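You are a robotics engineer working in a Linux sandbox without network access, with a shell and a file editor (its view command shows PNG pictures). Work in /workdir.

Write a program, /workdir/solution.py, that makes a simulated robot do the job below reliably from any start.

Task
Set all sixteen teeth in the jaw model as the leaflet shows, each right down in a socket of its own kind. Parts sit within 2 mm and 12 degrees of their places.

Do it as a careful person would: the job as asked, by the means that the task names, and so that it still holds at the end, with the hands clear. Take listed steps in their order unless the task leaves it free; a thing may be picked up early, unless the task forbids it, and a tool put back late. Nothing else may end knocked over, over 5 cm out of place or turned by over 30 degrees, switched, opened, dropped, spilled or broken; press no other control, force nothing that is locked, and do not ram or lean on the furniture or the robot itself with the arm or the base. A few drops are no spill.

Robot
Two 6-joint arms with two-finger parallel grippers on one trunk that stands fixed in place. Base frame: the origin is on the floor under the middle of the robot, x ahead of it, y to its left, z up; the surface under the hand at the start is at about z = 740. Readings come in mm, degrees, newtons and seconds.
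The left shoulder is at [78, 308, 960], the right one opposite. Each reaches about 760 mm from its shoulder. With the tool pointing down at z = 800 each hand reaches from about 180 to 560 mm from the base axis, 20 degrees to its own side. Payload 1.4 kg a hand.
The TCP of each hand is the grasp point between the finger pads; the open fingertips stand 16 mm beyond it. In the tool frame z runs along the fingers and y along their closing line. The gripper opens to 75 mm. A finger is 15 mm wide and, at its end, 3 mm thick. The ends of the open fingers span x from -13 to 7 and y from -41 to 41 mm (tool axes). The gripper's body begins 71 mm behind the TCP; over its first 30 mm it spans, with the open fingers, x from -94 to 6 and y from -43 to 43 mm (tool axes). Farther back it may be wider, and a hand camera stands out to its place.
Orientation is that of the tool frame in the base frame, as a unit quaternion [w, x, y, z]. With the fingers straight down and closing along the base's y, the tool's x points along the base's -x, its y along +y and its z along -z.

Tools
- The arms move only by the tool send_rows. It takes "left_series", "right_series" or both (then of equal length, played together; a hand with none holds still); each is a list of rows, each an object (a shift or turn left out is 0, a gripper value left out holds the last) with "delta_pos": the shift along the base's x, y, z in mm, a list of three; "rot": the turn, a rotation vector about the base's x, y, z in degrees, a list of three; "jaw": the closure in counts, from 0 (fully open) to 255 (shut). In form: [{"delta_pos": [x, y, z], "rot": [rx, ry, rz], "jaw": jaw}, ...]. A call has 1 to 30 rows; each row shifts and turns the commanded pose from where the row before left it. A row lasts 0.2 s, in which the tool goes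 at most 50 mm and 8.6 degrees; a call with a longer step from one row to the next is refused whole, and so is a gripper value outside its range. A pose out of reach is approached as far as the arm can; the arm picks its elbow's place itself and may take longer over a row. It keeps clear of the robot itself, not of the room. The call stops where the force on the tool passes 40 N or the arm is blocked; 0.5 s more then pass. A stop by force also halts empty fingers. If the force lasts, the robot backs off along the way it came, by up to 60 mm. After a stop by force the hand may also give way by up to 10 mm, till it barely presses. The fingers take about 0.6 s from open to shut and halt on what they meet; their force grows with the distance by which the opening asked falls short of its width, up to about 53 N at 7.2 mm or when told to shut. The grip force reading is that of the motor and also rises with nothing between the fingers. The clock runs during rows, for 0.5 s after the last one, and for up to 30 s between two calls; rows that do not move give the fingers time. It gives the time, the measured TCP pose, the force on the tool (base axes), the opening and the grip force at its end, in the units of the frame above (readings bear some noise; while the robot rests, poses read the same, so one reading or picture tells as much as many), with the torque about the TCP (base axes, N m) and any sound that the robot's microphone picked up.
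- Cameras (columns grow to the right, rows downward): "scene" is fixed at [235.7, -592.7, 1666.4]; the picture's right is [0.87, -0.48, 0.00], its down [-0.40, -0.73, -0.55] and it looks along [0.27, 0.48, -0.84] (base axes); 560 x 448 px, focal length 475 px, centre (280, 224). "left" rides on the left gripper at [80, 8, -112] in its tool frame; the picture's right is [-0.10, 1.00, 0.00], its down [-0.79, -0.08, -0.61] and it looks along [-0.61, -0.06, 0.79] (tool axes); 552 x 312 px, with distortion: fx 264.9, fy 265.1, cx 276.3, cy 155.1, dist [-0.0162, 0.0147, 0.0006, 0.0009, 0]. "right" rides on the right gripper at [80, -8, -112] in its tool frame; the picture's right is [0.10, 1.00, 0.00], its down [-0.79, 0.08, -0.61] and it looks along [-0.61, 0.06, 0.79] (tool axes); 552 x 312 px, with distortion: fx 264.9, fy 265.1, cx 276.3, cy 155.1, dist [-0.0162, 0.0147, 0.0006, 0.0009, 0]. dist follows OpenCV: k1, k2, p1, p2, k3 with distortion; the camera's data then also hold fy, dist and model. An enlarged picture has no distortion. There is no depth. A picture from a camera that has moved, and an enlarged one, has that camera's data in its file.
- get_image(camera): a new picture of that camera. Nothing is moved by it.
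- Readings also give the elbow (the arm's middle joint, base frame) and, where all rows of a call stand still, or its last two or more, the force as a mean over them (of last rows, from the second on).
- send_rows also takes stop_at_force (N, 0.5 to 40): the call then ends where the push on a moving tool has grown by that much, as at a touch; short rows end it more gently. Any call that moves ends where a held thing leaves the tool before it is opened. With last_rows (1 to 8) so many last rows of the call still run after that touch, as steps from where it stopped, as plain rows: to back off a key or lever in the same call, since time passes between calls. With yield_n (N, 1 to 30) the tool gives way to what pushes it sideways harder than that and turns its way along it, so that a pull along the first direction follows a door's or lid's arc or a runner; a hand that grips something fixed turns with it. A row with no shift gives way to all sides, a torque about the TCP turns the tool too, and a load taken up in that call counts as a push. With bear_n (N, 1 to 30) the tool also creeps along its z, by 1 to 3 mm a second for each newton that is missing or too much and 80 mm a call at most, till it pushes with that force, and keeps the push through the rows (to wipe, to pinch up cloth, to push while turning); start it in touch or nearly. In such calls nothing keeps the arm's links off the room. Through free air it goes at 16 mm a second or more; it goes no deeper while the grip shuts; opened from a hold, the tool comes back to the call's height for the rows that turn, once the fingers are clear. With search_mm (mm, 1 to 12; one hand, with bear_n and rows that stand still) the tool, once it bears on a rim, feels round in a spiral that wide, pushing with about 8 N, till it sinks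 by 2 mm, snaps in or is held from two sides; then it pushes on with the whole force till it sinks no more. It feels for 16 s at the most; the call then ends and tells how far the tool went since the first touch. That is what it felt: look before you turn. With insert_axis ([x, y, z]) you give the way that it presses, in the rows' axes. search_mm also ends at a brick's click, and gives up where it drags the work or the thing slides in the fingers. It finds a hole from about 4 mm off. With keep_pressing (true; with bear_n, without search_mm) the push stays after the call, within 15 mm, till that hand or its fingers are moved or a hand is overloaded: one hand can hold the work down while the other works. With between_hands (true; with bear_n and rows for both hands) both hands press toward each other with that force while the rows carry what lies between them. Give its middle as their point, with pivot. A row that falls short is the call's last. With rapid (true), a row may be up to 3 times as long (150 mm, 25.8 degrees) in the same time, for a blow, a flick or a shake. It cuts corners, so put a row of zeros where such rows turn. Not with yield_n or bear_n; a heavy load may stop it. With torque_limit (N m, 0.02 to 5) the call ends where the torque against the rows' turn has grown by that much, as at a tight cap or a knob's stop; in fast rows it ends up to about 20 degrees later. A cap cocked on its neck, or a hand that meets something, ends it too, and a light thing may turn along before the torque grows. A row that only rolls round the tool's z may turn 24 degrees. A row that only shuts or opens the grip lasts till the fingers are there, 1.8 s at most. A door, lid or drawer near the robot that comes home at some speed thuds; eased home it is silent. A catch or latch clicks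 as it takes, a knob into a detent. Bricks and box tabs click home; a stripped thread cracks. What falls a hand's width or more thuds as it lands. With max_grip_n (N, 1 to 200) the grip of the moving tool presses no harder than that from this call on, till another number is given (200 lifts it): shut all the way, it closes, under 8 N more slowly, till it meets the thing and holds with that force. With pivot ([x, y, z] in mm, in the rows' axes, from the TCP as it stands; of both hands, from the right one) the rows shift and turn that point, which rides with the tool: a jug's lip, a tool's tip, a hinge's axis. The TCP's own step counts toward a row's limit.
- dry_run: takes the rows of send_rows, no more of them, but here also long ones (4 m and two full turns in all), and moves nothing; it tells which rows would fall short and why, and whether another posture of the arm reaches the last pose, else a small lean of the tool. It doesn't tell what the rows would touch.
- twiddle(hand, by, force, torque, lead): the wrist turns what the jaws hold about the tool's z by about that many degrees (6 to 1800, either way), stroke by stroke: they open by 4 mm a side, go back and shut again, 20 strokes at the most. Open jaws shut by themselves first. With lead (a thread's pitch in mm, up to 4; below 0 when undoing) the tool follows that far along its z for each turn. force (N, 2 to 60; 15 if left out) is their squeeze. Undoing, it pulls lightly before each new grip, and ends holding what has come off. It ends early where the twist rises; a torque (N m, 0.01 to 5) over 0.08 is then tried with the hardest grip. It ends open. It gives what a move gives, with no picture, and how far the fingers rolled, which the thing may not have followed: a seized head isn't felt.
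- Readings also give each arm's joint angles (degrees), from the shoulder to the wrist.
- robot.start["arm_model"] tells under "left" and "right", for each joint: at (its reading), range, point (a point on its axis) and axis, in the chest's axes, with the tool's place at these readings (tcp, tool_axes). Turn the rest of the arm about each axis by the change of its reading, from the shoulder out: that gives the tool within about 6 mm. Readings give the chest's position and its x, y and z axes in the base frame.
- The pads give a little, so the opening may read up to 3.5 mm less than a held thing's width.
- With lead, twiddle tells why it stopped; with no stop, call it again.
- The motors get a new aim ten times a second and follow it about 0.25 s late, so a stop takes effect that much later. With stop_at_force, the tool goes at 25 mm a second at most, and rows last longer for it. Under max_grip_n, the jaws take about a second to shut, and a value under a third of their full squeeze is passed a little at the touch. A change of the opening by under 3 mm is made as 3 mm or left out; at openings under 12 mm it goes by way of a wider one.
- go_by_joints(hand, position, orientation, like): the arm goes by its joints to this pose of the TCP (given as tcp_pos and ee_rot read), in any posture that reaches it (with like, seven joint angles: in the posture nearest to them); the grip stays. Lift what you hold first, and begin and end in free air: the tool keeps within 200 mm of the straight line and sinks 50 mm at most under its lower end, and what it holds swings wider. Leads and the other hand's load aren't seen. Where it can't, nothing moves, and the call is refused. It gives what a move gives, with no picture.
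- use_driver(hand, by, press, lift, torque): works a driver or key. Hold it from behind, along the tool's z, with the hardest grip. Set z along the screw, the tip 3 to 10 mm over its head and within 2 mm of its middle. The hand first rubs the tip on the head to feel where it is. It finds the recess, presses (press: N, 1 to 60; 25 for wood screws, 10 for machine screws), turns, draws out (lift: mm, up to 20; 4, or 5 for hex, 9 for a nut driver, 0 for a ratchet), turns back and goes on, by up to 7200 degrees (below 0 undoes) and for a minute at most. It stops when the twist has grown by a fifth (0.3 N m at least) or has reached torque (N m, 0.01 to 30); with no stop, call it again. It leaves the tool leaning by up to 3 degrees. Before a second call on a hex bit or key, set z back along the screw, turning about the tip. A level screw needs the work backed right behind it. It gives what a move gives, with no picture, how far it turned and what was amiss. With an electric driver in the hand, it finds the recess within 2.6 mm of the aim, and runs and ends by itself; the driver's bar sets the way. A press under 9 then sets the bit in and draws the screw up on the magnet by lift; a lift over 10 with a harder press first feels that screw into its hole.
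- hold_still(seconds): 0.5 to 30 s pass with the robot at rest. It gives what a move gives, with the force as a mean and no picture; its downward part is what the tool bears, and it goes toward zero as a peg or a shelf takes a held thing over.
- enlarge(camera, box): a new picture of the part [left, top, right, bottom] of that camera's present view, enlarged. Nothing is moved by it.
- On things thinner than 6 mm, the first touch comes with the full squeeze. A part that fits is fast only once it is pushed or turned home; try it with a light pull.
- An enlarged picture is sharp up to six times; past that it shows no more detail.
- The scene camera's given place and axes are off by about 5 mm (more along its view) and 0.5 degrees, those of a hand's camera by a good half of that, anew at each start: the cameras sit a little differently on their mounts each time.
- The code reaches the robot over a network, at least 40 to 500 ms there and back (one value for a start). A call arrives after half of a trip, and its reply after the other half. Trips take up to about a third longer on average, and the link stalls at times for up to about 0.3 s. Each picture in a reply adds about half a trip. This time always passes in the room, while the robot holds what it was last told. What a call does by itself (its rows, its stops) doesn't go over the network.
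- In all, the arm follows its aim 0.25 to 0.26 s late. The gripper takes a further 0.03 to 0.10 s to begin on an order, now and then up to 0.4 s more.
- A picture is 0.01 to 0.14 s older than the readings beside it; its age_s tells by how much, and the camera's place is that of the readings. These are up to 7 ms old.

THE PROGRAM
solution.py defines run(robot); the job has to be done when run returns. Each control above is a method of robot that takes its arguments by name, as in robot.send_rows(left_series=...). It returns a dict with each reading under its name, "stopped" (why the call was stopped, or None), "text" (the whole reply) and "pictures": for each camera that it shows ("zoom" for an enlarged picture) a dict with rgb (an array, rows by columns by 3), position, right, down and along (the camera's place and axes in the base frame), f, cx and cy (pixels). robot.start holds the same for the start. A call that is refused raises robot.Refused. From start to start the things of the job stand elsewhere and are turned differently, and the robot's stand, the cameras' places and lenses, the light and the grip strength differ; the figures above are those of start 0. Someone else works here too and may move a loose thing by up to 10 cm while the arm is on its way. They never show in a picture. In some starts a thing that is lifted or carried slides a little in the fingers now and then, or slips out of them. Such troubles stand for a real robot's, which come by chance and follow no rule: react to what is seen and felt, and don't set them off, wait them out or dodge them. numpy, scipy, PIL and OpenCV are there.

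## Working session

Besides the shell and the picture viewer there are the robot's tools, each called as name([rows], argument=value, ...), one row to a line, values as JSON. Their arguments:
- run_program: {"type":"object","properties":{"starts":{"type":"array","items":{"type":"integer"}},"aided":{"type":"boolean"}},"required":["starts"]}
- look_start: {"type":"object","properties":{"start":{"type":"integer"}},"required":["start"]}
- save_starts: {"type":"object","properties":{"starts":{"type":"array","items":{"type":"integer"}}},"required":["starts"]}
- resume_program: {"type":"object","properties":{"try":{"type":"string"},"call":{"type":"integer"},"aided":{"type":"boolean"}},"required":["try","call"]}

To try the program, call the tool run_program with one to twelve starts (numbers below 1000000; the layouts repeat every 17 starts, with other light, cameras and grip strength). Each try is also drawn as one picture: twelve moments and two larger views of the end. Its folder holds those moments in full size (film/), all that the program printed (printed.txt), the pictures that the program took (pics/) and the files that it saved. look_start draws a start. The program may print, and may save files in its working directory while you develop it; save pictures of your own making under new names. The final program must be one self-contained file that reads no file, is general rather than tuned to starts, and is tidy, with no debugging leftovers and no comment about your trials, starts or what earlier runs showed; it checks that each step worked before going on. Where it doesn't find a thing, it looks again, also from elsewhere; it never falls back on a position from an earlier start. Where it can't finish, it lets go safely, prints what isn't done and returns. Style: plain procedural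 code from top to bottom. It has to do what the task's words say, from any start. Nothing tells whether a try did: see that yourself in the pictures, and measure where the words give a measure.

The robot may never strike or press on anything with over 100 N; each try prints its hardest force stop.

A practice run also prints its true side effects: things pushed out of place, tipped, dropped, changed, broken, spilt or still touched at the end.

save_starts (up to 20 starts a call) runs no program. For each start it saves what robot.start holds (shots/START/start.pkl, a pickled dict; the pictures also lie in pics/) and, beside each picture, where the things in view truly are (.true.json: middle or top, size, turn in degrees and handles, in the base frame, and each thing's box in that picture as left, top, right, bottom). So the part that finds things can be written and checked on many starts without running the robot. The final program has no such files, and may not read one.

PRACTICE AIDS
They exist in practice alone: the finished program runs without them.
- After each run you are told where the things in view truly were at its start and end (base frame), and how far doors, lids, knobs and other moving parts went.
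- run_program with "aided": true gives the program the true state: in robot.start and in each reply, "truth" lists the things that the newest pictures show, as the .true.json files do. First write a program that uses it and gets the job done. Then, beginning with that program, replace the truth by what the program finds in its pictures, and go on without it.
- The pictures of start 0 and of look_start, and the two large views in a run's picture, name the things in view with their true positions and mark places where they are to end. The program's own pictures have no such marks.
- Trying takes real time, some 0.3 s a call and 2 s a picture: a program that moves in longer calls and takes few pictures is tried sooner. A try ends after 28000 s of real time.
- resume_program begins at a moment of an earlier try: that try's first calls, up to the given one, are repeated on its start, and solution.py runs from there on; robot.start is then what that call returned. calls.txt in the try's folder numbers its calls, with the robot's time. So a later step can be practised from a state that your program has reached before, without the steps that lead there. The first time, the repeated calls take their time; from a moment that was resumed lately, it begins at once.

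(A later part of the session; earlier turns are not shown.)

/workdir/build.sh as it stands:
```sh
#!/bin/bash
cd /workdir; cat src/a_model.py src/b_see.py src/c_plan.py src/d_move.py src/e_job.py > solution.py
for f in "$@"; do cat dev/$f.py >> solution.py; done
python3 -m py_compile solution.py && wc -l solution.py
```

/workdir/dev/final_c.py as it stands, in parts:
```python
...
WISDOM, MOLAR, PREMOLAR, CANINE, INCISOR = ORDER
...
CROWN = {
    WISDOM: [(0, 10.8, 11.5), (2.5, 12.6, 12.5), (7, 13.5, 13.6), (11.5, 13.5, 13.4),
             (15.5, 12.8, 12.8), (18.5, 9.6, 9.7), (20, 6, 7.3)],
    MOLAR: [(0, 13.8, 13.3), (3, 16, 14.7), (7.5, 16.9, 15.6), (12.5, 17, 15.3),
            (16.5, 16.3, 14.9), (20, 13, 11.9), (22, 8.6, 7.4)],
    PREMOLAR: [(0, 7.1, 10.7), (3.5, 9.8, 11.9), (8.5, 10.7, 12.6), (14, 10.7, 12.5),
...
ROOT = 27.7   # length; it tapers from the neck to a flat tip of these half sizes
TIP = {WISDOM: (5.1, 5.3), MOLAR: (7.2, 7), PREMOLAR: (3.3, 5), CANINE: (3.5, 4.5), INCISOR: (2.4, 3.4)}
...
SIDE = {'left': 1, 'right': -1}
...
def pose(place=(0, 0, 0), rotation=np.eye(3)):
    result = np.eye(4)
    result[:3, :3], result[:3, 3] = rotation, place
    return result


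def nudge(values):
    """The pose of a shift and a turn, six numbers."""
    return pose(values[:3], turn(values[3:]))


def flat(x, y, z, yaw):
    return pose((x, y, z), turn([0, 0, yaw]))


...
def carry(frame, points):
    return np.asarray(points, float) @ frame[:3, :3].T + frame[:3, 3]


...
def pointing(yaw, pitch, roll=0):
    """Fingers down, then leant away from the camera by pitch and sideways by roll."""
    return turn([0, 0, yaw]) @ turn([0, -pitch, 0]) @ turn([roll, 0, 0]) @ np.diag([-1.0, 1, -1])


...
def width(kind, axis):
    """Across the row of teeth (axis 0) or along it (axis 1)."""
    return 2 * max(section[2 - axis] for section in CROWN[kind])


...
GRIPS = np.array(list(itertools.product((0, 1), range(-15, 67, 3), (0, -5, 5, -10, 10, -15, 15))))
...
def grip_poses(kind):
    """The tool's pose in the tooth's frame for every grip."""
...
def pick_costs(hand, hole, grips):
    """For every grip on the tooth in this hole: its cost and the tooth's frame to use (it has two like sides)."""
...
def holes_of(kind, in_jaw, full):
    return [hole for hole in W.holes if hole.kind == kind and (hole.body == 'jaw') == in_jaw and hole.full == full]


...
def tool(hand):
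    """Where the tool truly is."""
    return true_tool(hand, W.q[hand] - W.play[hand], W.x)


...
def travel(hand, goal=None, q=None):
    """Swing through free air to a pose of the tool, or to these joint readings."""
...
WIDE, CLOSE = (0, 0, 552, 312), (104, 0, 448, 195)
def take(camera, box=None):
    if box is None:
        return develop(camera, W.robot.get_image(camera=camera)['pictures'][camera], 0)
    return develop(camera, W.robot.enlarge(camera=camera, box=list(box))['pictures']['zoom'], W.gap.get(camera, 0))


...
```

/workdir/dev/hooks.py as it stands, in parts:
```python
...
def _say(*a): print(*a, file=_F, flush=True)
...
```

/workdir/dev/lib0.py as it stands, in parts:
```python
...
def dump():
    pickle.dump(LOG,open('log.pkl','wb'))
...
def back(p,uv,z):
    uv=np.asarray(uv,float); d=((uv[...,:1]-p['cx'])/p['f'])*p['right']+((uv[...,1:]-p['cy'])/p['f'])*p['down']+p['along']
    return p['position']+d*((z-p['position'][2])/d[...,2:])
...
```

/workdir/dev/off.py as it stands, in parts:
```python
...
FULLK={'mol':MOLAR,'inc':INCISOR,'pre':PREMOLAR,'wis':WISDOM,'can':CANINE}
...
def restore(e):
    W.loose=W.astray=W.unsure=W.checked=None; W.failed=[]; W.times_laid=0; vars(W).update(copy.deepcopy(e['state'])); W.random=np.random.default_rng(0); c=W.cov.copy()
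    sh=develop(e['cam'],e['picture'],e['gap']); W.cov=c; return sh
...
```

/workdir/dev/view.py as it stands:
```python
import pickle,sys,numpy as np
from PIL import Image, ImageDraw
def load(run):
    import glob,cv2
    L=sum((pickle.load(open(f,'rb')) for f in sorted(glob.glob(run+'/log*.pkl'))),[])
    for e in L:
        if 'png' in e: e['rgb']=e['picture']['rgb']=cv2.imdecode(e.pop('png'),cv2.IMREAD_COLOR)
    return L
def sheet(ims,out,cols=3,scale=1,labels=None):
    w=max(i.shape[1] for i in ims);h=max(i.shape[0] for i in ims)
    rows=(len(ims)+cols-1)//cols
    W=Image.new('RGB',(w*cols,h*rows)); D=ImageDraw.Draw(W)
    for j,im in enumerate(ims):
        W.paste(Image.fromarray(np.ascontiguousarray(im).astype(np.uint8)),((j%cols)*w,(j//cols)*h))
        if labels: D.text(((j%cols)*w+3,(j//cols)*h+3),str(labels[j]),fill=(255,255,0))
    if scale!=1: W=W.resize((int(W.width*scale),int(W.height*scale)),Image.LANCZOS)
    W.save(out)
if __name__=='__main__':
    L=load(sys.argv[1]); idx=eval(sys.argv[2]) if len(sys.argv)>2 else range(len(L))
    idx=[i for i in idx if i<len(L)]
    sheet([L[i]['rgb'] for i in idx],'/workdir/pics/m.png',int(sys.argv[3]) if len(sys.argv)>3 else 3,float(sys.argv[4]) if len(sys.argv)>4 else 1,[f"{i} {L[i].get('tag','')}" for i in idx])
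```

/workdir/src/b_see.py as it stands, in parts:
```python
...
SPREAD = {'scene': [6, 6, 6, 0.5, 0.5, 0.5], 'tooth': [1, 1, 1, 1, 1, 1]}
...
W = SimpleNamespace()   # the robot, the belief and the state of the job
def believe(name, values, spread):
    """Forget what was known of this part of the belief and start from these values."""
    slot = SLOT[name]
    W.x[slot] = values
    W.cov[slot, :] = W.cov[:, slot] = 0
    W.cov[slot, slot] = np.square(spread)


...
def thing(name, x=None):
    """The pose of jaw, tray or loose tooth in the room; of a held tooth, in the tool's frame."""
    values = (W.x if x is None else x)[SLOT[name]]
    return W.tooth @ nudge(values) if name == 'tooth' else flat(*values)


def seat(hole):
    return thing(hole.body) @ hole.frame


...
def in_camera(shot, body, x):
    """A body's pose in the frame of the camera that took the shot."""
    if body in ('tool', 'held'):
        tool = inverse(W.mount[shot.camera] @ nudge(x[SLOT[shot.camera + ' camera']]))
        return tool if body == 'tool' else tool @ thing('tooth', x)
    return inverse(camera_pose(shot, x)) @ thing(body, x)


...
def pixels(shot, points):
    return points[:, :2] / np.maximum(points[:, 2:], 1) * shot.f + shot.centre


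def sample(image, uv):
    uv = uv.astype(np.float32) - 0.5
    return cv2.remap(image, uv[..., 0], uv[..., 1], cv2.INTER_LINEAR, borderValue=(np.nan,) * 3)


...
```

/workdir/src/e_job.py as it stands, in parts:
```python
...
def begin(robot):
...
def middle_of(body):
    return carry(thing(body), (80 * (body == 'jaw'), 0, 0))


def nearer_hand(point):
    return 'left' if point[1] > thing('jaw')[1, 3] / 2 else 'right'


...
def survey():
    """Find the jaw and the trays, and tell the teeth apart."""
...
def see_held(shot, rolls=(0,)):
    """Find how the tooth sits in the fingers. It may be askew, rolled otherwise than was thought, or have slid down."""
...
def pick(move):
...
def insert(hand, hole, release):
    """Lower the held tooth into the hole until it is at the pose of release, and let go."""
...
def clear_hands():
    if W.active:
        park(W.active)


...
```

```bash
cd /workdir; for d in runs/0[1-3]*; do if ! grep -q "_Dropper\|def experiment" $d/solution.py 2>/dev/null; then grep -h slipped $d/printed.txt | sed "s|^|${d#runs/} |" | cut -d: -f1; fi; done | tr '\n' ';'; echo; python3 - <<'E'
import json,glob
f=glob.glob('/workdir/shots/0/pics/*scene.true.json')[0]; T=json.load(open(f))
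T=T if isinstance(T,list) else T.get('things',T)
seen=set()
for t in T:
    if t['name'] not in seen: seen.add(t['name']); print({k:v for k,v in t.items() if k!='box'})
E
for r in 8501 8507 8511 8515; do echo == $r; grep -v "steer\|   pic " runs/035_start$r/trace.txt | grep -B0 -A12 -m1 "WILL DROP" | grep -v "PLAN\|BACK_OFF\|FIND_TOOTH\|TROUBLE\|STOP" | cut -c1-170; grep -m3 "PLACE cost" runs/035_start$r/trace.txt | sed 's/.*gap/gap/' | tr '\n' ' '; done
```

```text
017_start30 molar;017_start30 molar;024_start3412 premolar;029_start6804 premolar;030_start3412 wisdom tooth;032_start8502 molar;032_start8504 molar;032_start8516 molar;
{'name': 'incisor tooth', 'centre': [396.0, -395.0, 776.0], 'size': [16.0, 18.0, 56.0], 'yaw': -74.0, 'tilt': 0, 'foot_top_z': [748.0, 804.0]}
{'name': 'canine tooth', 'centre': [635.0, 320.0, 778.0], 'size': [21.0, 22.0, 61.0], 'yaw': -91.0, 'tilt': 0, 'foot_top_z': [748.0, 809.0]}
{'name': 'premolar tooth', 'centre': [566.0, 206.0, 774.0], 'size': [21.0, 25.0, 53.0], 'yaw': -91.0, 'tilt': 0, 'foot_top_z': [748.0, 801.0]}
{'name': 'molar tooth', 'centre': [569.0, 322.0, 773.0], 'size': [34.0, 31.0, 50.0], 'yaw': -91.0, 'tilt': 0, 'foot_top_z': [748.0, 798.0]}
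{'name': 'wisdom tooth', 'centre': [427.0, -265.0, 772.0], 'size': [27.0, 27.0, 48.0], 'yaw': -74.0, 'tilt': 0, 'foot_top_z': [748.0, 796.0]}
== 8501
WILL DROP after 16
PICK call 41 t 95.1 right tray 2#28:wis -> jaw#15:wis grip rot [169.68  -0.   -60.09] open 37 cost 1.1 seat [ 503.31 -239.48  776.02] axis [0. 0. 1.] -> [ 645.85 -115.77 
  PLACE cost [0.95] at [0. 0. 4.] rot [  0.  -0. 180.] gap 25.9
   loose pics [22] share 0.96 [ 563.76 -184.12  750.05] root 27.7 [1.1s]
   loose pics [22, 23, 24, 25] share 1.01 [ 562.91 -183.26  750.58] root 27.7 [3.8s]
  MEASURE_TOOTH [4.1s call 64] True at [ 563.76 -184.12  750.05] -> [ 562.74 -183.51  751.53] axis [-0.23 -0.95  0.22] loose True
PICK call 64 t 138.5 right loose(root 27.7) -> None grip rot [148.12  -8.63  98.26] open 36 cost 0.1 seat [ 562.74 -183.51  751.53] axis [-0.23 -0.95  0.22] -> None
  LAY_DOWN [0.1s call 80] [325.   -60.   754.91]
gap 25.9 gap 25.9 gap 25.9 == 8507
WILL DROP after 9
PICK call 37 t 71.4 left tray 2#28:wis -> jaw#7:wis grip rot [  0. 147.   0.] open 37 cost 0.8 seat [495.07 -89.12 776.  ] axis [0. 0. 1.] -> [602.57 252.39 802.05]
  PLACE cost [0.48] at [0. 0. 4.] rot [0. 0. 0.] gap 25.9
   loose pics [23] share 0.74 [483.28 -74.28 803.33] root 27.7 [1.1s]
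   loose pics [23, 24, 25, 26] share 0.95 [477.93 -71.72 803.96] root 27.7 [3.0s]
  MEASURE_TOOTH [3.3s call 68] True at [483.28 -74.28 803.33] -> [477.94 -71.7  803.9 ] axis [-0.03 -0.02  1.  ] loose True
PICK call 68 t 132.9 left loose(root 27.7) -> jaw#15:wis grip rot [168.04  -0.   -64.51] open 37 cost 1.0 seat [477.94 -71.7  803.9 ] axis [-0.03 -0.02  1.  ] -> [648.52 
  PLACE cost [0.62] at [0. 0. 4.] rot [  0.  -0. 180.] gap 25.5
gap 25.9 gap 25.5 gap 25.9 == 8511
WILL DROP after 31
PICK call 68 t 117.9 left tray 2#28:wis -> jaw#15:wis grip rot [  0. 135.   0.] open 37 cost 1.1 seat [466.19 -77.72 776.  ] axis [0. 0. 1.] -> [652.61  64.06 802.02]
  PLACE cost [0.49] at [0. 0. 4.] rot [0. 0. 0.] gap 25.7
   loose pics [31] share 0.66 [526.9  162.3  765.48] root 27.7 [1.8s]
   loose pics [31, 32, 33, 34] share 0.68 [526.54 158.39 767.66] root 27.7 [3.6s]
  MEASURE_TOOTH [4.0s call 99] True at [526.9  162.3  765.48] -> [527.59 158.5  764.97] axis [-0.21 -0.95  0.24] loose True
PICK call 99 t 190.0 left loose(root 27.7) -> None grip rot [-117.46  -28.47  107.91] open 44 cost 4.5 seat [527.59 158.5  764.97] axis [-0.21 -0.95  0.24] -> None
gap 25.7 gap 25.7 gap 74.9 == 8515
WILL DROP after 23
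PICK call 38 t 67.8 left tray 2#27:wis -> jaw#7:wis grip rot [166.3   -0.   -68.88] open 37 cost 1.4 seat [484.74 204.94 775.99] axis [0. 0. 1.] -> [667.6   74.5  802.08]
  PLACE cost [1.26] at [0. 0. 4.] rot [  0.  -0. 180.] gap 25.9
   loose pics [24] share 0.88 [527.2   76.24 781.22] root 27.7 [1.5s]
   loose pics [24, 25, 26, 27] share 0.93 [524.45  76.96 784.68] root 27.7 [4.6s]
  MEASURE_TOOTH [4.9s call 62] True at [527.2   76.24 781.22] -> [526.01  77.62 781.54] axis [-0.06 -0.03  1.  ] loose True
PICK call 62 t 108.4 left loose(root 27.7) -> jaw#7:wis grip rot [ 93.47  97.45 -41.36] open 37 cost 6.4 seat [526.01  77.62 781.54] axis [-0.06 -0.03  1.  ] -> [667.38  
  PLACE cost [2.13] at [0. 0. 4.] rot [0. 0. 8.] gap 26.2
gap 25.9 gap 26.2 gap 25.6 
```

```bash
cd /workdir; for r in 8501 8507 8511 8515; do echo == $r; awk '/#[0-9]+:mol/{exit} /^PICK/{print substr($0,1,100)} /see_held/{printf "%s ",$2} /PLACE cost/{printf "(gap %s) ",$NF} /CHECK_SEAT/{print ""}' runs/035_start$r/trace.txt; done; cat > dev/t67.py <<'E'
exec(open('/workdir/dev/off.py').read())
import re
ims=[];lab=[]
for r in (8501,8507,8511,8515):
    run=f'runs/035_start{r}'; L=load(run); first=False
    for l in open(run+'/trace.txt'):
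        if l.startswith('PICK'):
            if ':mol' in l: break
            first=True
        if first and (m:=re.search(r'pic (\d+) see_held',l)):
            first=False; im=L[int(m[1])]['rgb']; ims.append(im[20:260,170:390]); lab.append(f'{r} {m[1]} {L[int(m[1])]["gap"]}')
sheet(ims,'/workdir/pics/m.png',7,1,lab)
E
python3 dev/t67.py
```

```text
== 8501
PICK call 41 t 95.1 right tray 2#28:wis -> jaw#15:wis grip rot [169.68  -0.   -60.09] open 37 cost 1
21 (gap 25.9) PICK call 64 t 138.5 right loose(root 27.7) -> None grip rot [148.12  -8.63  98.26] open 36 cost 0.1
PICK call 89 t 194.0 right loose(root 27.7) -> jaw#15:wis grip rot [164.44  -0.   -73.21] open 37 co
34 (gap 25.9) 35 36 
PICK call 115 t 237.3 left tray 1#19:wis -> jaw#7:wis grip rot [166.3   -0.   -68.88] open 37 cost 1
40 (gap 25.9) 41 42 
== 8507
PICK call 37 t 71.4 left tray 2#28:wis -> jaw#7:wis grip rot [  0. 147.   0.] open 37 cost 0.8 seat 
22 (gap 25.9) PICK call 68 t 132.9 left loose(root 27.7) -> jaw#15:wis grip rot [168.04  -0.   -64.51] open 37 cos
29 (gap 25.5) 30 31 
PICK call 96 t 180.7 left tray 1#19:wis -> jaw#7:wis grip rot [  0. 159.   0.] open 37 cost 0.5 seat
35 (gap 25.9) 36 37 38 
== 8511
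PICK call 37 t 71.5 left tray 1#19:wis -> jaw#7:wis grip rot [  0. 156.   0.] open 37 cost 0.6 seat 
22 (gap 25.7) 23 24 25 
PICK call 68 t 117.9 left tray 2#28:wis -> jaw#15:wis grip rot [  0. 135.   0.] open 37 cost 1.1 sea
29 (gap 25.7) 30 PICK call 99 t 190.0 left loose(root 27.7) -> None grip rot [-117.46  -28.47  107.91] open 44 cost 4
PICK call 120 t 229.1 left loose(root 27.7) -> None grip rot [  35.66 -113.29   -7.16] open 48 cost 
(gap 74.9) (gap 74.9) (gap 74.9) PICK call 150 t 283.8 left loose(root 27.7) -> jaw#15:wis grip rot [160.38  -0.   -81.72] open 37 co
49 (gap 26.1) 50 51 
== 8515
PICK call 38 t 67.8 left tray 2#27:wis -> jaw#7:wis grip rot [166.3   -0.   -68.88] open 37 cost 1.4
23 (gap 25.9) PICK call 62 t 108.4 left loose(root 27.7) -> jaw#7:wis grip rot [ 93.47  97.45 -41.36] open 37 cost
30 (gap 26.2) 31 32 
PICK call 86 t 149.0 right tray 1#20:wis -> jaw#15:wis grip rot [-162.01    2.93   67.11] open 37 co
36 (gap 25.6) 37 38 
```

View /workdir/pics/m.png

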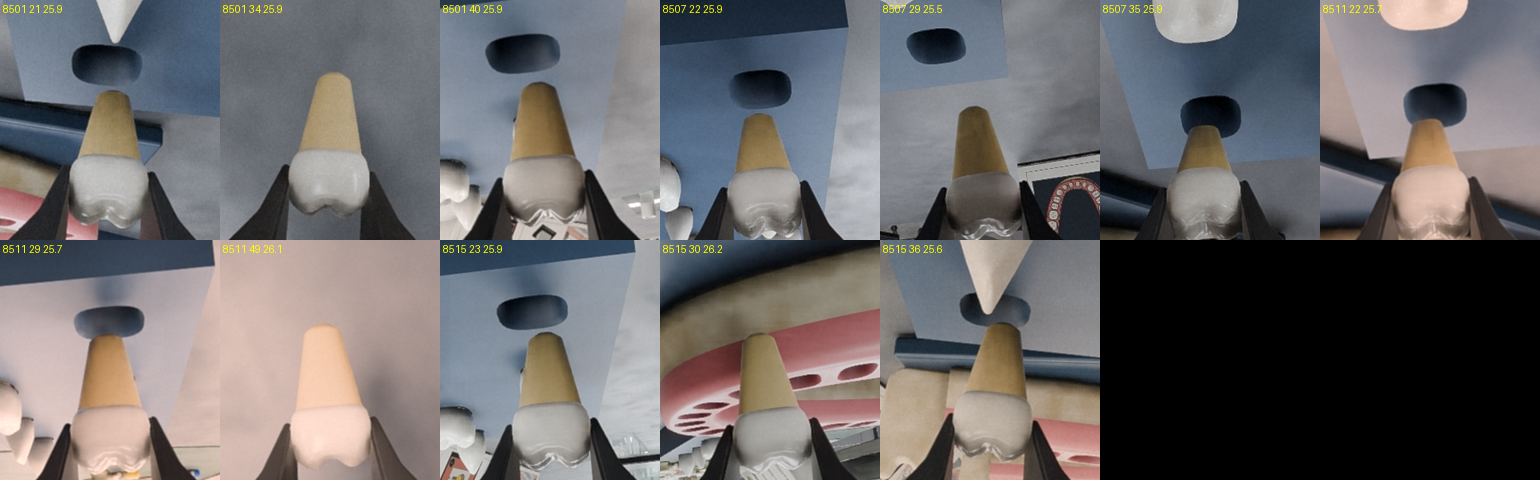

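```bash
cd /workdir; cat > dev/e14.py <<'E'

def experiment(robot):
    """Take wisdom teeth and molars both ways round, look at them, and put them back."""
    begin(robot); survey(); rng = np.random.default_rng(int(abs(robot.start['left_tcp_pos'][0] * 1000)))
    for kind, n in ((WISDOM, 3), (MOLAR, 1)):
        for hole in holes_of(kind, False, True)[::1 if kind == WISDOM else 2]:
            hand = nearer_hand(seat(hole)[:3, 3]); grips = grip_poses(kind)
            for axis in (1, 0) * n:
                cost, flips = pick_costs(hand, hole, grips)
                ok = np.nonzero((cost < 5) & (GRIPS[:, 0] == axis) & (GRIPS[:, 2] == 0) & (GRIPS[:, 1] >= 12))[0]
                if not len(ok): continue
                k = rng.choice(ok); w = width(kind, axis)
                try:
                    pick(SimpleNamespace(hand=hand, source=hole, target=hole, grip=flips[k] @ grips[k], opening=w + 10, width=w, cost=cost[k]))
                    _say('LABEL', kind[:3], axis, len(_LOG) - 1)
                    here = tool(hand)
                    for goal in (pose((330, SIDE[hand] * 150, 850), pointing(-SIDE[hand] * 25, 40)), pose(middle_of('jaw') + [-60, SIDE[hand] * 90, 90], pointing(-SIDE[hand] * 25, 30))):
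                        travel(hand, goal); see_held(take(hand, CLOSE)); _say('LABEL', kind[:3], axis, len(_LOG) - 1)
                    insert(hand, hole, flips[k] @ pose((0, 0, 4)))
                except Trouble as t:
                    print(t); return
    clear_hands()
E
./build.sh hooks e14
```

```text
1603 solution.py
```

run_program(starts=[8501,8507,8511,6809,3402])

```text
start 8501: the program ran to its end; ended at 424 s after 226 calls; force stops 0; side effects: jaw l6 is still touched; jaw r8 is still touched; picture: runs/036_start8501/film.png
truly, at the start (base frame, mm): incisor tooth middle [447.0, -360.0, 776.0], turned -84.0 degrees; incisor tooth middle [459.0, 334.0, 776.0], turned -121.0 degrees; incisor tooth middle [485.0, 250.0, 776.0], turned -121.0 degrees; incisor tooth middle [507.0, -296.0, 776.0], turned -84.0 degrees; canine tooth middle [545.0, 349.0, 778.0], turned -121.0 degrees; canine tooth middle [452.0, -418.0, 778.0], turned -84.0 degrees; premolar tooth middle [428.0, 284.0, 774.0], turned -121.0 degrees; premolar tooth middle [435.0, -245.0, 774.0], turned -84.0 degrees; premolar tooth middle [512.0, -354.0, 774.0], turned -84.0 degrees; premolar tooth middle [455.0, 200.0, 774.0], turned -121.0 degrees; molar tooth middle [489.0, 383.0, 773.0], turned -121.0 degrees; molar tooth middle [518.0, -411.0, 773.0], turned -84.0 degrees; molar tooth middle [441.0, -302.0, 773.0], turned -84.0 degrees; molar tooth middle [515.0, 299.0, 773.0], turned -121.0 degrees; wisdom tooth middle [501.0, -238.0, 772.0], turned -84.0 degrees; wisdom tooth middle [398.0, 235.0, 772.0], turned -121.0 degrees
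truly, at the end (base frame, mm): incisor tooth middle [447.0, -360.0, 776.0], turned -84.0 degrees; incisor tooth middle [458.0, 334.0, 776.0], turned -121.0 degrees; incisor tooth middle [484.0, 250.0, 776.0], turned -121.0 degrees; incisor tooth middle [507.0, -296.0, 776.0], turned -84.0 degrees; canine tooth middle [545.0, 349.0, 778.0], turned -121.0 degrees; canine tooth middle [452.0, -418.0, 778.0], turned -84.0 degrees; premolar tooth middle [428.0, 284.0, 774.0], turned -121.0 degrees; premolar tooth middle [435.0, -245.0, 774.0], turned -84.0 degrees; premolar tooth middle [512.0, -354.0, 774.0], turned -84.0 degrees; premolar tooth middle [454.0, 200.0, 774.0], turned -121.0 degrees; molar tooth middle [488.0, 383.0, 773.0], turned -122.0 degrees; molar tooth middle [518.0, -411.0, 773.0], turned -84.0 degrees; molar tooth middle [441.0, -302.0, 773.0], turned -84.0 degrees; molar tooth middle [514.0, 299.0, 773.0], turned -121.0 degrees; wisdom tooth middle [501.0, -238.0, 772.0], turned -84.0 degrees; wisdom tooth middle [449.0, 256.0, 794.0], turned 70.0 degrees
held so, the tooth does not reach its place

start 8507: the program ran to its end; ended at 429 s after 236 calls; force stops 0; side effects: jaw l8 is still touched; picture: runs/036_start8507/film.png
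truly, at the start (base frame, mm): incisor tooth middle [438.0, -206.0, 776.0], turned -88.0 degrees; incisor tooth middle [424.0, 443.0, 776.0], turned -41.0 degrees; incisor tooth middle [511.0, 454.0, 776.0], turned -41.0 degrees; incisor tooth middle [503.0, -146.0, 776.0], turned -88.0 degrees; canine tooth middle [424.0, 531.0, 778.0], turned -41.0 degrees; canine tooth middle [440.0, -264.0, 778.0], turned -88.0 degrees; premolar tooth middle [467.0, 404.0, 774.0], turned -41.0 degrees; premolar tooth middle [435.0, -90.0, 774.0], turned -88.0 degrees; premolar tooth middle [504.0, -204.0, 774.0], turned -88.0 degrees; premolar tooth middle [555.0, 416.0, 774.0], turned -41.0 degrees; molar tooth middle [380.0, 481.0, 773.0], turned -41.0 degrees; molar tooth middle [506.0, -262.0, 773.0], turned -88.0 degrees; molar tooth middle [437.0, -148.0, 773.0], turned -88.0 degrees; molar tooth middle [467.0, 492.0, 773.0], turned -41.0 degrees; wisdom tooth middle [501.0, -88.0, 772.0], turned -88.0 degrees; wisdom tooth middle [511.0, 366.0, 772.0], turned -41.0 degrees
truly, at the end (base frame, mm): incisor tooth middle [438.0, -206.0, 776.0], turned -88.0 degrees; incisor tooth middle [424.0, 443.0, 776.0], turned -41.0 degrees; incisor tooth middle [511.0, 454.0, 776.0], turned -41.0 degrees; incisor tooth middle [503.0, -146.0, 776.0], turned -88.0 degrees; canine tooth middle [424.0, 531.0, 778.0], turned -41.0 degrees; canine tooth middle [440.0, -264.0, 778.0], turned -88.0 degrees; premolar tooth middle [467.0, 404.0, 774.0], turned -41.0 degrees; premolar tooth middle [435.0, -90.0, 774.0], turned -88.0 degrees; premolar tooth middle [504.0, -204.0, 774.0], turned -88.0 degrees; premolar tooth middle [555.0, 416.0, 774.0], turned -41.0 degrees; molar tooth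 middle [380.0, 481.0, 773.0], turned -41.0 degrees; molar tooth middle [506.0, -262.0, 773.0], turned -88.0 degrees; molar tooth middle [437.0, -148.0, 773.0], turned -88.0 degrees; molar tooth middle [467.0, 492.0, 773.0], turned -41.0 degrees; wisdom tooth middle [533.0, -46.0, 820.0], turned 106.0 degrees; wisdom tooth middle [511.0, 366.0, 772.0], turned -41.0 degrees
held so, the tooth does not reach its place

start 8511: the program ran to its end; ended at 860 s after 472 calls; force stops 0; side effects: none; picture: runs/036_start8511/film.png
truly, at the start (base frame, mm): incisor tooth middle [459.0, -216.0, 776.0], turned -66.0 degrees; incisor tooth middle [363.0, 407.0, 776.0], turned -42.0 degrees; incisor tooth middle [450.0, 417.0, 776.0], turned -42.0 degrees; incisor tooth middle [495.0, -136.0, 776.0], turned -66.0 degrees; canine tooth middle [365.0, 495.0, 778.0], turned -42.0 degrees; canine tooth middle [482.0, -269.0, 778.0], turned -66.0 degrees; premolar tooth middle [406.0, 368.0, 774.0], turned -42.0 degrees; premolar tooth middle [411.0, -111.0, 774.0], turned -66.0 degrees; premolar tooth middle [519.0, -189.0, 774.0], turned -66.0 degrees; premolar tooth middle [493.0, 378.0, 774.0], turned -42.0 degrees; molar tooth middle [320.0, 446.0, 773.0], turned -42.0 degrees; molar tooth middle [543.0, -242.0, 773.0], turned -66.0 degrees; molar tooth middle [435.0, -163.0, 773.0], turned -66.0 degrees; molar tooth middle [407.0, 456.0, 773.0], turned -42.0 degrees; wisdom tooth middle [471.0, -83.0, 772.0], turned -66.0 degrees; wisdom tooth middle [449.0, 329.0, 772.0], turned -42.0 degrees
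truly, at the end (base frame, mm): incisor tooth middle [458.0, -216.0, 776.0], turned -66.0 degrees; incisor tooth middle [363.0, 407.0, 776.0], turned -42.0 degrees; incisor tooth middle [450.0, 417.0, 776.0], turned -42.0 degrees; incisor tooth middle [495.0, -136.0, 776.0], turned -66.0 degrees; canine tooth middle [365.0, 495.0, 778.0], turned -42.0 degrees; canine tooth middle [482.0, -269.0, 778.0], turned -66.0 degrees; premolar tooth middle [406.0, 368.0, 774.0], turned -42.0 degrees; premolar tooth middle [411.0, -111.0, 774.0], turned -66.0 degrees; premolar tooth middle [519.0, -189.0, 774.0], turned -66.0 degrees; premolar tooth middle [493.0, 378.0, 774.0], turned -42.0 degrees; molar tooth middle [320.0, 447.0, 773.0], turned -42.0 degrees; molar tooth middle [543.0, -242.0, 773.0], turned -66.0 degrees; molar tooth middle [435.0, -164.0, 773.0], turned -66.0 degrees; molar tooth middle [407.0, 456.0, 773.0], turned -42.0 degrees; wisdom tooth middle [471.0, -83.0, 772.0], turned -65.0 degrees; wisdom tooth middle [449.0, 329.0, 772.0], turned -42.0 degrees

start 6809: the program ran to its end; ended at 615 s after 279 calls; force stops 0; side effects: jaw l8 is still touched; picture: runs/036_start6809/film.png
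truly, at the start (base frame, mm): incisor tooth middle [430.0, -217.0, 776.0], turned -109.0 degrees; incisor tooth middle [522.0, 427.0, 776.0], turned -97.0 degrees; incisor tooth middle [580.0, 361.0, 776.0], turned -97.0 degrees; incisor tooth middle [511.0, -183.0, 776.0], turned -109.0 degrees; canine tooth middle [595.0, 476.0, 778.0], turned -97.0 degrees; canine tooth middle [411.0, -272.0, 778.0], turned -109.0 degrees; premolar tooth middle [514.0, 370.0, 774.0], turned -97.0 degrees; premolar tooth middle [467.0, -107.0, 774.0], turned -109.0 degrees; premolar tooth middle [492.0, -238.0, 774.0], turned -109.0 degrees; premolar tooth middle [572.0, 304.0, 774.0], turned -97.0 degrees; molar tooth middle [529.0, 485.0, 773.0], turned -97.0 degrees; molar tooth middle [474.0, -293.0, 773.0], turned -109.0 degrees; molar tooth middle [448.0, -162.0, 773.0], turned -109.0 degrees; molar tooth middle [587.0, 419.0, 773.0], turned -97.0 degrees; wisdom tooth middle [529.0, -128.0, 772.0], turned -109.0 degrees; yellow filler cap middle [221.0, 718.0, 748.0], turned 10.0 degrees
truly, at the end (base frame, mm): incisor tooth middle [430.0, -217.0, 776.0], turned -109.0 degrees; incisor tooth middle [522.0, 427.0, 776.0], turned -97.0 degrees; incisor tooth middle [580.0, 361.0, 776.0], turned -97.0 degrees; incisor tooth middle [511.0, -183.0, 776.0], turned -109.0 degrees; canine tooth middle [595.0, 476.0, 778.0], turned -97.0 degrees; canine tooth middle [411.0, -272.0, 778.0], turned -109.0 degrees; premolar tooth middle [514.0, 370.0, 774.0], turned -97.0 degrees; premolar tooth middle [467.0, -107.0, 774.0], turned -109.0 degrees; premolar tooth middle [492.0, -238.0, 774.0], turned -109.0 degrees; premolar tooth middle [572.0, 304.0, 774.0], turned -97.0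 degrees; molar tooth middle [529.0, 485.0, 773.0], turned -97.0 degrees; molar tooth middle [474.0, -293.0, 773.0], turned -109.0 degrees; molar tooth middle [448.0, -162.0, 773.0], turned -109.0 degrees; molar tooth middle [587.0, 419.0, 773.0], turned -97.0 degrees; wisdom tooth middle [565.0, -114.0, 801.0], turned 87.0 degrees; wisdom tooth middle [507.0, 313.0, 772.0], turned 83.0 degrees
the tooth does not go in

start 3402: the program ran to its end; ended at 874 s after 465 calls; force stops 0; side effects: none; picture: runs/036_start3402/film.png
truly, at the start (base frame, mm): incisor tooth middle [474.0, -309.0, 776.0], turned -80.0 degrees; incisor tooth middle [503.0, 351.0, 776.0], turned -79.0 degrees; incisor tooth middle [579.0, 306.0, 776.0], turned -79.0 degrees; incisor tooth middle [528.0, -240.0, 776.0], turned -80.0 degrees; canine tooth middle [557.0, 420.0, 778.0], turned -79.0 degrees; canine tooth middle [484.0, -366.0, 778.0], turned -80.0 degrees; premolar tooth middle [514.0, 294.0, 774.0], turned -79.0 degrees; premolar tooth middle [453.0, -195.0, 774.0], turned -80.0 degrees; premolar tooth middle [539.0, -297.0, 774.0], turned -80.0 degrees; premolar tooth middle [589.0, 249.0, 774.0], turned -79.0 degrees; molar tooth middle [492.0, 408.0, 773.0], turned -79.0 degrees; molar tooth middle [549.0, -354.0, 773.0], turned -80.0 degrees; molar tooth middle [463.0, -252.0, 773.0], turned -80.0 degrees; molar tooth middle [568.0, 363.0, 773.0], turned -79.0 degrees; wisdom tooth middle [518.0, -183.0, 772.0], turned -80.0 degrees; wisdom tooth middle [525.0, 237.0, 772.0], turned -79.0 degrees
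truly, at the end (base frame, mm): incisor tooth middle [474.0, -309.0, 776.0], turned -80.0 degrees; incisor tooth middle [503.0, 351.0, 776.0], turned -79.0 degrees; incisor tooth middle [579.0, 306.0, 776.0], turned -79.0 degrees; incisor tooth middle [528.0, -240.0, 776.0], turned -80.0 degrees; canine tooth middle [557.0, 420.0, 778.0], turned -79.0 degrees; canine tooth middle [484.0, -366.0, 778.0], turned -80.0 degrees; premolar tooth middle [514.0, 294.0, 774.0], turned -79.0 degrees; premolar tooth middle [453.0, -195.0, 774.0], turned -80.0 degrees; premolar tooth middle [539.0, -297.0, 774.0], turned -80.0 degrees; premolar tooth middle [589.0, 249.0, 774.0], turned -79.0 degrees; molar tooth middle [492.0, 408.0, 773.0], turned 101.0 degrees; molar tooth middle [549.0, -354.0, 773.0], turned -80.0 degrees; molar tooth middle [463.0, -252.0, 773.0], turned -79.0 degrees; molar tooth middle [568.0, 363.0, 773.0], turned -79.0 degrees; wisdom tooth middle [518.0, -183.0, 772.0], turned 99.0 degrees; wisdom tooth middle [525.0, 237.0, 772.0], turned -79.0 degrees
```

```bash
cd /workdir; ./build.sh; for r in 8501 8507 6809; do echo == $r; grep -v "^END\|^SEATS" runs/036_start$r/trace.txt | awk '/^PICK/{b=""} {b=b"\n"$0} END{print b}' | cut -c1-175 | grep -v "steer" | head -18; done
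```

```text
1487 solution.py
== 8501

PICK call 171 t 338.2 left tray 1#19:wis -> tray 1#19:wis grip rot [150.96  -0.   -98.04] open 37 cost 0.8 seat [400.95 236.56 776.01] axis [0. 0. 1.] -> [400.95 236.56 776.01
   pic 54 refresh share 0.60/382 att  tray 1 moved [-0.68 -0.49  0.18]
   pic 55 refresh share 0.63/451 att  tray 1 moved [0.31 0.02 0.3 ]
   pic 56 see_held share 0.46/103 att  held moved [-0.18  0.01  0.41] x [-0.15  0.04  0.43 -0.66  0.48  0.  ]
LABEL wis 0 56
   pic 57 see_held share 0.72/103 att  held moved [-0.41 -0.01 -0.05] x [-0.37  0.03 -0.07 -1.3  -0.16  0.07]
LABEL wis 0 57
   pic 58 see_held share 0.76/103 att  held moved [ 0.04 -0.06  0.12] x [ 0.05 -0.01  0.13 -1.24  0.38  0.02]
LABEL wis 0 58
   pic 59 refresh share 0.60/197 att  tray 1 moved [ 2.2  -0.76  1.19]
   pic 59 see_held share 0.66/103 att  held moved [-0.04 -0.21  0.74] x [-0.07 -0.16  0.66 -1.26 -0.85  0.02]
   pic 60 refresh share 0.62/193 att  tray 1 moved [ 0.52 -0.84 -1.95]
   pic 60 see_held share 0.69/102 att  held moved [ 0.15 -0.27  0.9 ] x [ 0.1  -0.23  0.8  -0.76 -1.06 -0.06]
   pic 61 refresh share 0.61/191 att  tray 1 moved [-0.36 -1.39 -0.93]
   pic 61 see_held share 0.47/103 att  held moved [ 0.42 -0.31  2.09] x [ 0.36 -0.25  2.02 -1.16 -0.24 -0.04]
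   pic 62 refresh share 0.64/190 att  tray 1 moved [-0.62 -0.39 -0.1 ]
   pic 62 see_held share 0.48/103 att  held moved [ 0.45 -0.24  2.1 ] x [ 0.4  -0.2   2.03 -0.67 -0.17 -0.04]
== 8507

PICK call 217 t 388.1 right tray 2#28:wis -> tray 2#28:wis grip rot [166.3   -0.   -68.88] open 37 cost 0.2 seat [493.97 -89.54 776.  ] axis [0. 0. 1.] -> [493.97 -89.54 776. 
   pic 69 refresh share 0.82/627 att  tray 2 moved [-0.81  1.22 -0.65]
   pic 70 refresh share 0.81/183 att  tray 2 moved [0.42 0.73 0.67]
   pic 71 see_held share 0.63/101 att  held moved [-0.62  0.11  0.29] x [-0.47  0.1   0.37  0.04  1.38  0.02]
LABEL wis 0 71
   pic 72 see_held share 0.65/101 att  held moved [-0.14 -0.05  0.05] x [-0.08 -0.04  0.11 -0.49  1.43  0.15]
LABEL wis 0 72
   pic 73 see_held share 0.73/101 att  held moved [-0.29 -0.04 -0.11] x [-0.19 -0.03 -0.03 -0.3   1.22  0.05]
LABEL wis 0 73
   pic 74 refresh share 0.90/557 att  tray 2 moved [-1.24  1.02  1.58]
   pic 74 see_held share 0.62/100 att  held moved [-0.33 -0.33  0.11] x [-0.24 -0.26  0.17 -1.37  0.98 -0.04]
  TROUBLE in insert: held so, the tooth does not reach its place (call 236)
== 6809

PICK call 216 t 500.9 right tray 2#28:wis -> tray 2#28:wis grip rot [177.78  -0.   -28.16] open 37 cost 0.0 seat [ 528.97 -128.65  776.  ] axis [0. 0. 1.] -> [ 528.97 -128.65 
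   pic 68 refresh share 0.95/680 att  tray 2 moved [0.34 0.24 0.93]
   pic 69 refresh share 0.98/179 att  tray 2 moved [-0.21  0.25  0.06]
   pic 70 see_held share 0.69/91 att  held moved [-0.16 -0.06  0.14] x [-0.16 -0.06  0.18 -0.48  1.71  0.12]
LABEL wis 0 70
   pic 71 see_held share 0.65/91 att  held moved [-0.11 -0.06  0.41] x [-0.15 -0.06  0.39 -0.85  1.46  0.02]
LABEL wis 0 71
   pic 72 see_held share 0.67/91 att  held moved [-0.03 -0.05 -0.15] x [-0.02 -0.05 -0.09 -0.96  1.12 -0.07]
LABEL wis 0 72
   pic 73 refresh share 0.91/491 att  tray 2 moved [0.46 1.17 0.98]
   pic 73 see_held share 0.65/89 att  held moved [-0.21 -0.12  0.05] x [-0.21 -0.12  0.11 -1.13  1.63 -0.09]
   pic 74 refresh share 0.89/261 att  tray 2 moved [ 0.77 -0.05 -0.49]
   pic 74 see_held share 0.60/91 att  held moved [-0.18 -0.02  0.22] x [-0.19 -0.03  0.25 -0.97  1.4  -0.02]
   pic 75 refresh share 0.90/245 att  tray 2 moved [-0.01 -0.7  -0.42]
   pic 75 see_held share 0.65/91 att  held moved [-0.17 -0.    0.28] x [-0.19 -0.01  0.29 -1.1   1.27  0.01]
   pic 76 refresh share 0.90/238 att  tray 2 moved [ 0.03 -0.08 -0.24]
   pic 76 see_held share 0.64/91 att  held moved [-0.17  0.01  0.26] x [-0.18  0.    0.27 -1.05  1.3  -0.02]
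```

```bash
cd /workdir; cat > dev/t68.py <<'E'
exec(open('/workdir/dev/off.py').read())
import re,glob
D=[]
def add(run,L,i,kind,axis,n):
    sh=restore(L[i])
    if not W.held: return
    D.append(dict(run=run,i=i,kind=kind,axis=axis,n=n,e=L[i]))
for run in sorted(glob.glob('runs/036_*')):
    L=load(run); n=0
    for l in open(run+'/trace.txt'):
        if l.startswith('LABEL'):
            _,k,a,i=l.split(); add(run,L,int(i),FULLK[k],int(a),n%3); n+=1
for run,idx in (('runs/035_start8501',(34,35,36)),('runs/035_start8507',(29,30,31))):
    L=load(run)
    for n,i in enumerate(idx): add(run,L,i,WISDOM,1,n)
L=load('runs/035_start8511')
for n,i in enumerate((49,50,51)): add('runs/035_start8511',L,i,WISDOM,0,n)
pickle.dump(D,open('dev/held.pkl','wb')); print(len(D))
import collections; print(collections.Counter((d['kind'],d['axis']) for d in D))
for run in sorted({d['run'] for d in D}): print(run,[(d['e']['cam'][0],d['kind'][0],d['axis'],d['e']['gap']) for d in D if d['run']==run and d['n']==0])
E
python3 dev/t68.py | tr -d "'"
```

```text
171
Counter({(wisdom tooth, 1): 75, (wisdom tooth, 0): 72, (molar, 1): 12, (molar, 0): 12})
runs/035_start8501 [(r, w, 1, 25.9)]
runs/035_start8507 [(l, w, 1, 25.5)]
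runs/035_start8511 [(l, w, 0, 26.1)]
runs/036_start3402 [(l, w, 1, 25.8), (l, w, 0, 25.8), (l, w, 1, 25.8), (l, w, 0, 25.8), (l, w, 1, 25.8), (l, w, 0, 25.8), (r, w, 1, 25.8), (r, w, 0, 25.8), (r, w, 1, 25.8), (r, w, 0, 25.8), (r, w, 1, 25.8), (r, w, 0, 25.8), (l, m, 1, 33.0), (l, m, 0, 29.8), (r, m, 1, 33.0), (r, m, 0, 29.8)]
runs/036_start6809 [(l, w, 1, 26.0), (l, w, 0, 25.6), (l, w, 1, 25.6), (l, w, 0, 25.6), (l, w, 1, 25.6), (l, w, 0, 25.6), (r, w, 1, 26.0), (r, w, 0, 26.0)]
runs/036_start8501 [(l, w, 1, 25.9), (l, w, 0, 25.9), (l, w, 1, 25.9), (l, w, 0, 25.9), (l, w, 1, 25.9), (l, w, 0, 25.9)]
runs/036_start8507 [(l, w, 1, 25.9), (l, w, 0, 25.9), (l, w, 1, 25.9), (l, w, 0, 25.9), (l, w, 1, 25.9), (l, w, 0, 25.9), (r, w, 1, 25.9), (r, w, 0, 25.9)]
runs/036_start8511 [(l, w, 1, 25.7), (l, w, 0, 25.7), (l, w, 1, 25.7), (l, w, 0, 25.7), (l, w, 1, 25.7), (l, w, 0, 25.7), (r, w, 1, 25.7), (r, w, 0, 25.7), (r, w, 1, 25.7), (r, w, 0, 25.7), (r, w, 1, 25.7), (r, w, 0, 25.7), (l, m, 1, 33.0), (l, m, 0, 30.0), (r, m, 1, 33.0), (r, m, 0, 30.0)]
```

```bash
cd /workdir; cat > dev/t69.py <<'E'
exec(open('/workdir/dev/off.py').read())
D=[d for d in pickle.load(open('dev/held.pkl','rb')) if d['kind']==WISDOM]
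rng=np.random.default_rng(1); OUT=[]
for d in D:
    sh=restore(d['e']); T=thing('tooth')
    if abs(T[1,0])>abs(T[1,1]): T=T@flat(0,0,0,90)
    T=T@nudge(rng.normal(0,[1.5,.3,1.5,2,3,2])); res=[]
    for k in (0,1):
        W.tooth=T@flat(0,0,0,90*k); believe('tooth',0,SPREAD['tooth']); x,c=W.x.copy(),W.cov.copy()
        see_held(sh,(0,90)); t=thing('tooth'); res.append(int(abs(t[1,0])>abs(t[1,1])))
        if k==0: state=(W.x.copy(),W.cov.copy(),W.tooth.copy())
        W.x,W.cov=x,c
    OUT.append((d,res,state))
pickle.dump(OUT,open('dev/held2.pkl','wb'))
for n in range(3):
    for a in (0,1):
        R=np.array([r for d,r,_ in OUT if d['n']==n and d['axis']==a]); print(n,a,(R==a).mean(0),len(R))
E
time python3 dev/t69.py
```

```text
0 0 [1.   0.92] 24
0 1 [0.   0.76] 25
1 0 [0.96 0.75] 24
1 1 [0.   0.36] 25
2 0 [1.   0.88] 24
2 1 [0.16 0.56] 25
real	0m28.648s
user	0m54.429s
sys	0m0.152s
```

```bash
cd /workdir; cat > dev/t70.py <<'E'
exec(open('/workdir/dev/off.py').read())
OUT=pickle.load(open('dev/held2.pkl','rb'))
def half_widths(shot, zs):
    """Half widths along the tool's y."""
    T=thing('tooth'); roll=flat(0,0,0,90*(abs(T[1,0])>abs(T[1,1])))
    frame=in_camera(shot,'held',W.x)@roll
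    prof=np.array([(-ROOT,*TIP[WISDOM])]+CROWN[WISDOM]); nominal=np.interp(zs,prof[:,0],prof[:,1:].mean(1))
    steps=np.linspace(-2,2,41); out=[]
    for side in (1,-1):
        pts=np.stack(np.broadcast_arrays(0,side*(nominal[:,None]+steps),zs[:,None]),-1)
        rgb=sample(shot.rgb,pixels(shot,carry(frame,pts.reshape(-1,3))).reshape(len(zs),-1,2))
        g=np.linalg.norm(np.gradient(rgb,axis=1),axis=2)**4
        out.append((g*steps).sum(1)/g.sum(1))
    return np.mean(out,0)
zs=np.arange(-26,12,0.5); F=[]
for d,r,st in OUT:
    sh=restore(d['e']); W.x,W.cov,W.tooth=st; F.append(half_widths(sh,zs))
F=np.array(F); A=np.array([d['axis'] for d,_,_ in OUT]); N=np.array([d['n'] for d,_,_ in OUT])
pickle.dump((zs,F,A,N,[(d['run'],d['i']) for d,_,_ in OUT]),open('dev/feat.pkl','wb'))
print(zs[::4])
for a in (0,1): print(a,np.nanmedian(F[A==a],0)[::4]); print(' sd',np.nanstd(F[A==a],0)[::4])
for lo,hi in ((-8,-2),(-12,-2),(-18,-2)):
    f=np.nanmedian(F[:,(zs>=lo)&(zs<=hi)],1); c=np.nanmedian(F[:,(zs>=2.5)&(zs<=7)],1)
    for name,v in (('root',f),('root-crown',f-0.75*c)):
        print(lo,hi,name,[np.nanpercentile(v[A==a],[0,5,50,95,100]) for a in (0,1)])
E
python3 dev/t70.py
```

```text
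[-26. -24. -22. -20. -18. -16. -14. -12. -10.  -8.  -6.  -4.  -2.   0.   2.   4.   6.   8.  10.]
0 [ 1.03  1.01  1.01  1.    0.97  0.97  0.92  0.91  0.85  0.83  0.84  1.    1.33  1.53  1.37  0.77 -0.12 -0.92 -0.93]
 sd [0.35 0.32 0.32 0.33 0.28 0.27 0.28 0.29 0.28 0.3  0.46 0.46 0.51 0.44 0.22 0.27 0.49 0.56 0.48]
1 [ 0.44  0.38  0.32  0.3   0.25  0.27  0.27  0.24  0.26  0.27  0.33  0.44  0.96  1.24  1.2   0.75  0.2  -0.72 -0.92]
 sd [0.41 0.33 0.35 0.37 0.37 0.33 0.37 0.37 0.4  0.54 0.59 0.63 0.7  0.49 0.4  0.35 0.53 0.63 0.57]
-8 -2 root [array([0.13, 0.36, 0.92, 1.65, 1.85]), array([-0.44, -0.28,  0.42,  1.58,  1.78])]
-8 -2 root-crown [array([-0.18, -0.15,  0.57,  1.58,  2.16]), array([-0.92, -0.71, -0.  ,  1.52,  1.92])]
-12 -2 root [array([0.21, 0.4 , 0.92, 1.38, 1.48]), array([-0.43, -0.24,  0.36,  1.46,  1.7 ])]
-12 -2 root-crown [array([-0.15, -0.05,  0.54,  1.28,  2.06]), array([-0.91, -0.68, -0.04,  1.36,  1.92])]
-18 -2 root [array([0.22, 0.47, 0.92, 1.33, 1.4 ]), array([-0.35, -0.2 ,  0.28,  1.03,  1.16])]
-18 -2 root-crown [array([-0.15, -0.07,  0.55,  1.2 ,  2.03]), array([-0.83, -0.62, -0.15,  1.14,  1.58])]
```

```bash
cd /workdir; cat > dev/t71.py <<'E'
exec(open('/workdir/dev/off.py').read())
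OUT=pickle.load(open('dev/held2.pkl','rb')); R=[]
ys=np.arange(-18,18.01,0.2); zs=np.arange(-36,24,0.2)
for d,r,st in OUT:
    sh=restore(d['e']); W.x,W.cov,W.tooth=st
    T=thing('tooth'); frame=in_camera(sh,'held',W.x)@flat(0,0,0,90*(abs(T[1,0])>abs(T[1,1])))
    pts=np.stack(np.broadcast_arrays(0,ys,zs[:,None]),-1)
    R.append(sample(sh.rgb,pixels(sh,carry(frame,pts.reshape(-1,3))).reshape(len(zs),-1,2)))
R=np.nan_to_num(np.array(R)); A=np.array([d['axis'] for d,_,_ in OUT])
ims=[]
for a in (0,1):
    for i in np.nonzero(A==a)[0][::11][:7]:
        im=np.clip(R[i],0,255).copy()
        for z in (-ROOT,0): im[int((z+36)/.2),::3]=(255,0,0)
        ims.append(im)
sheet(ims,'/workdir/pics/m.png',7,1)
E
python3 dev/t71.py
```

```text
(no output)
```

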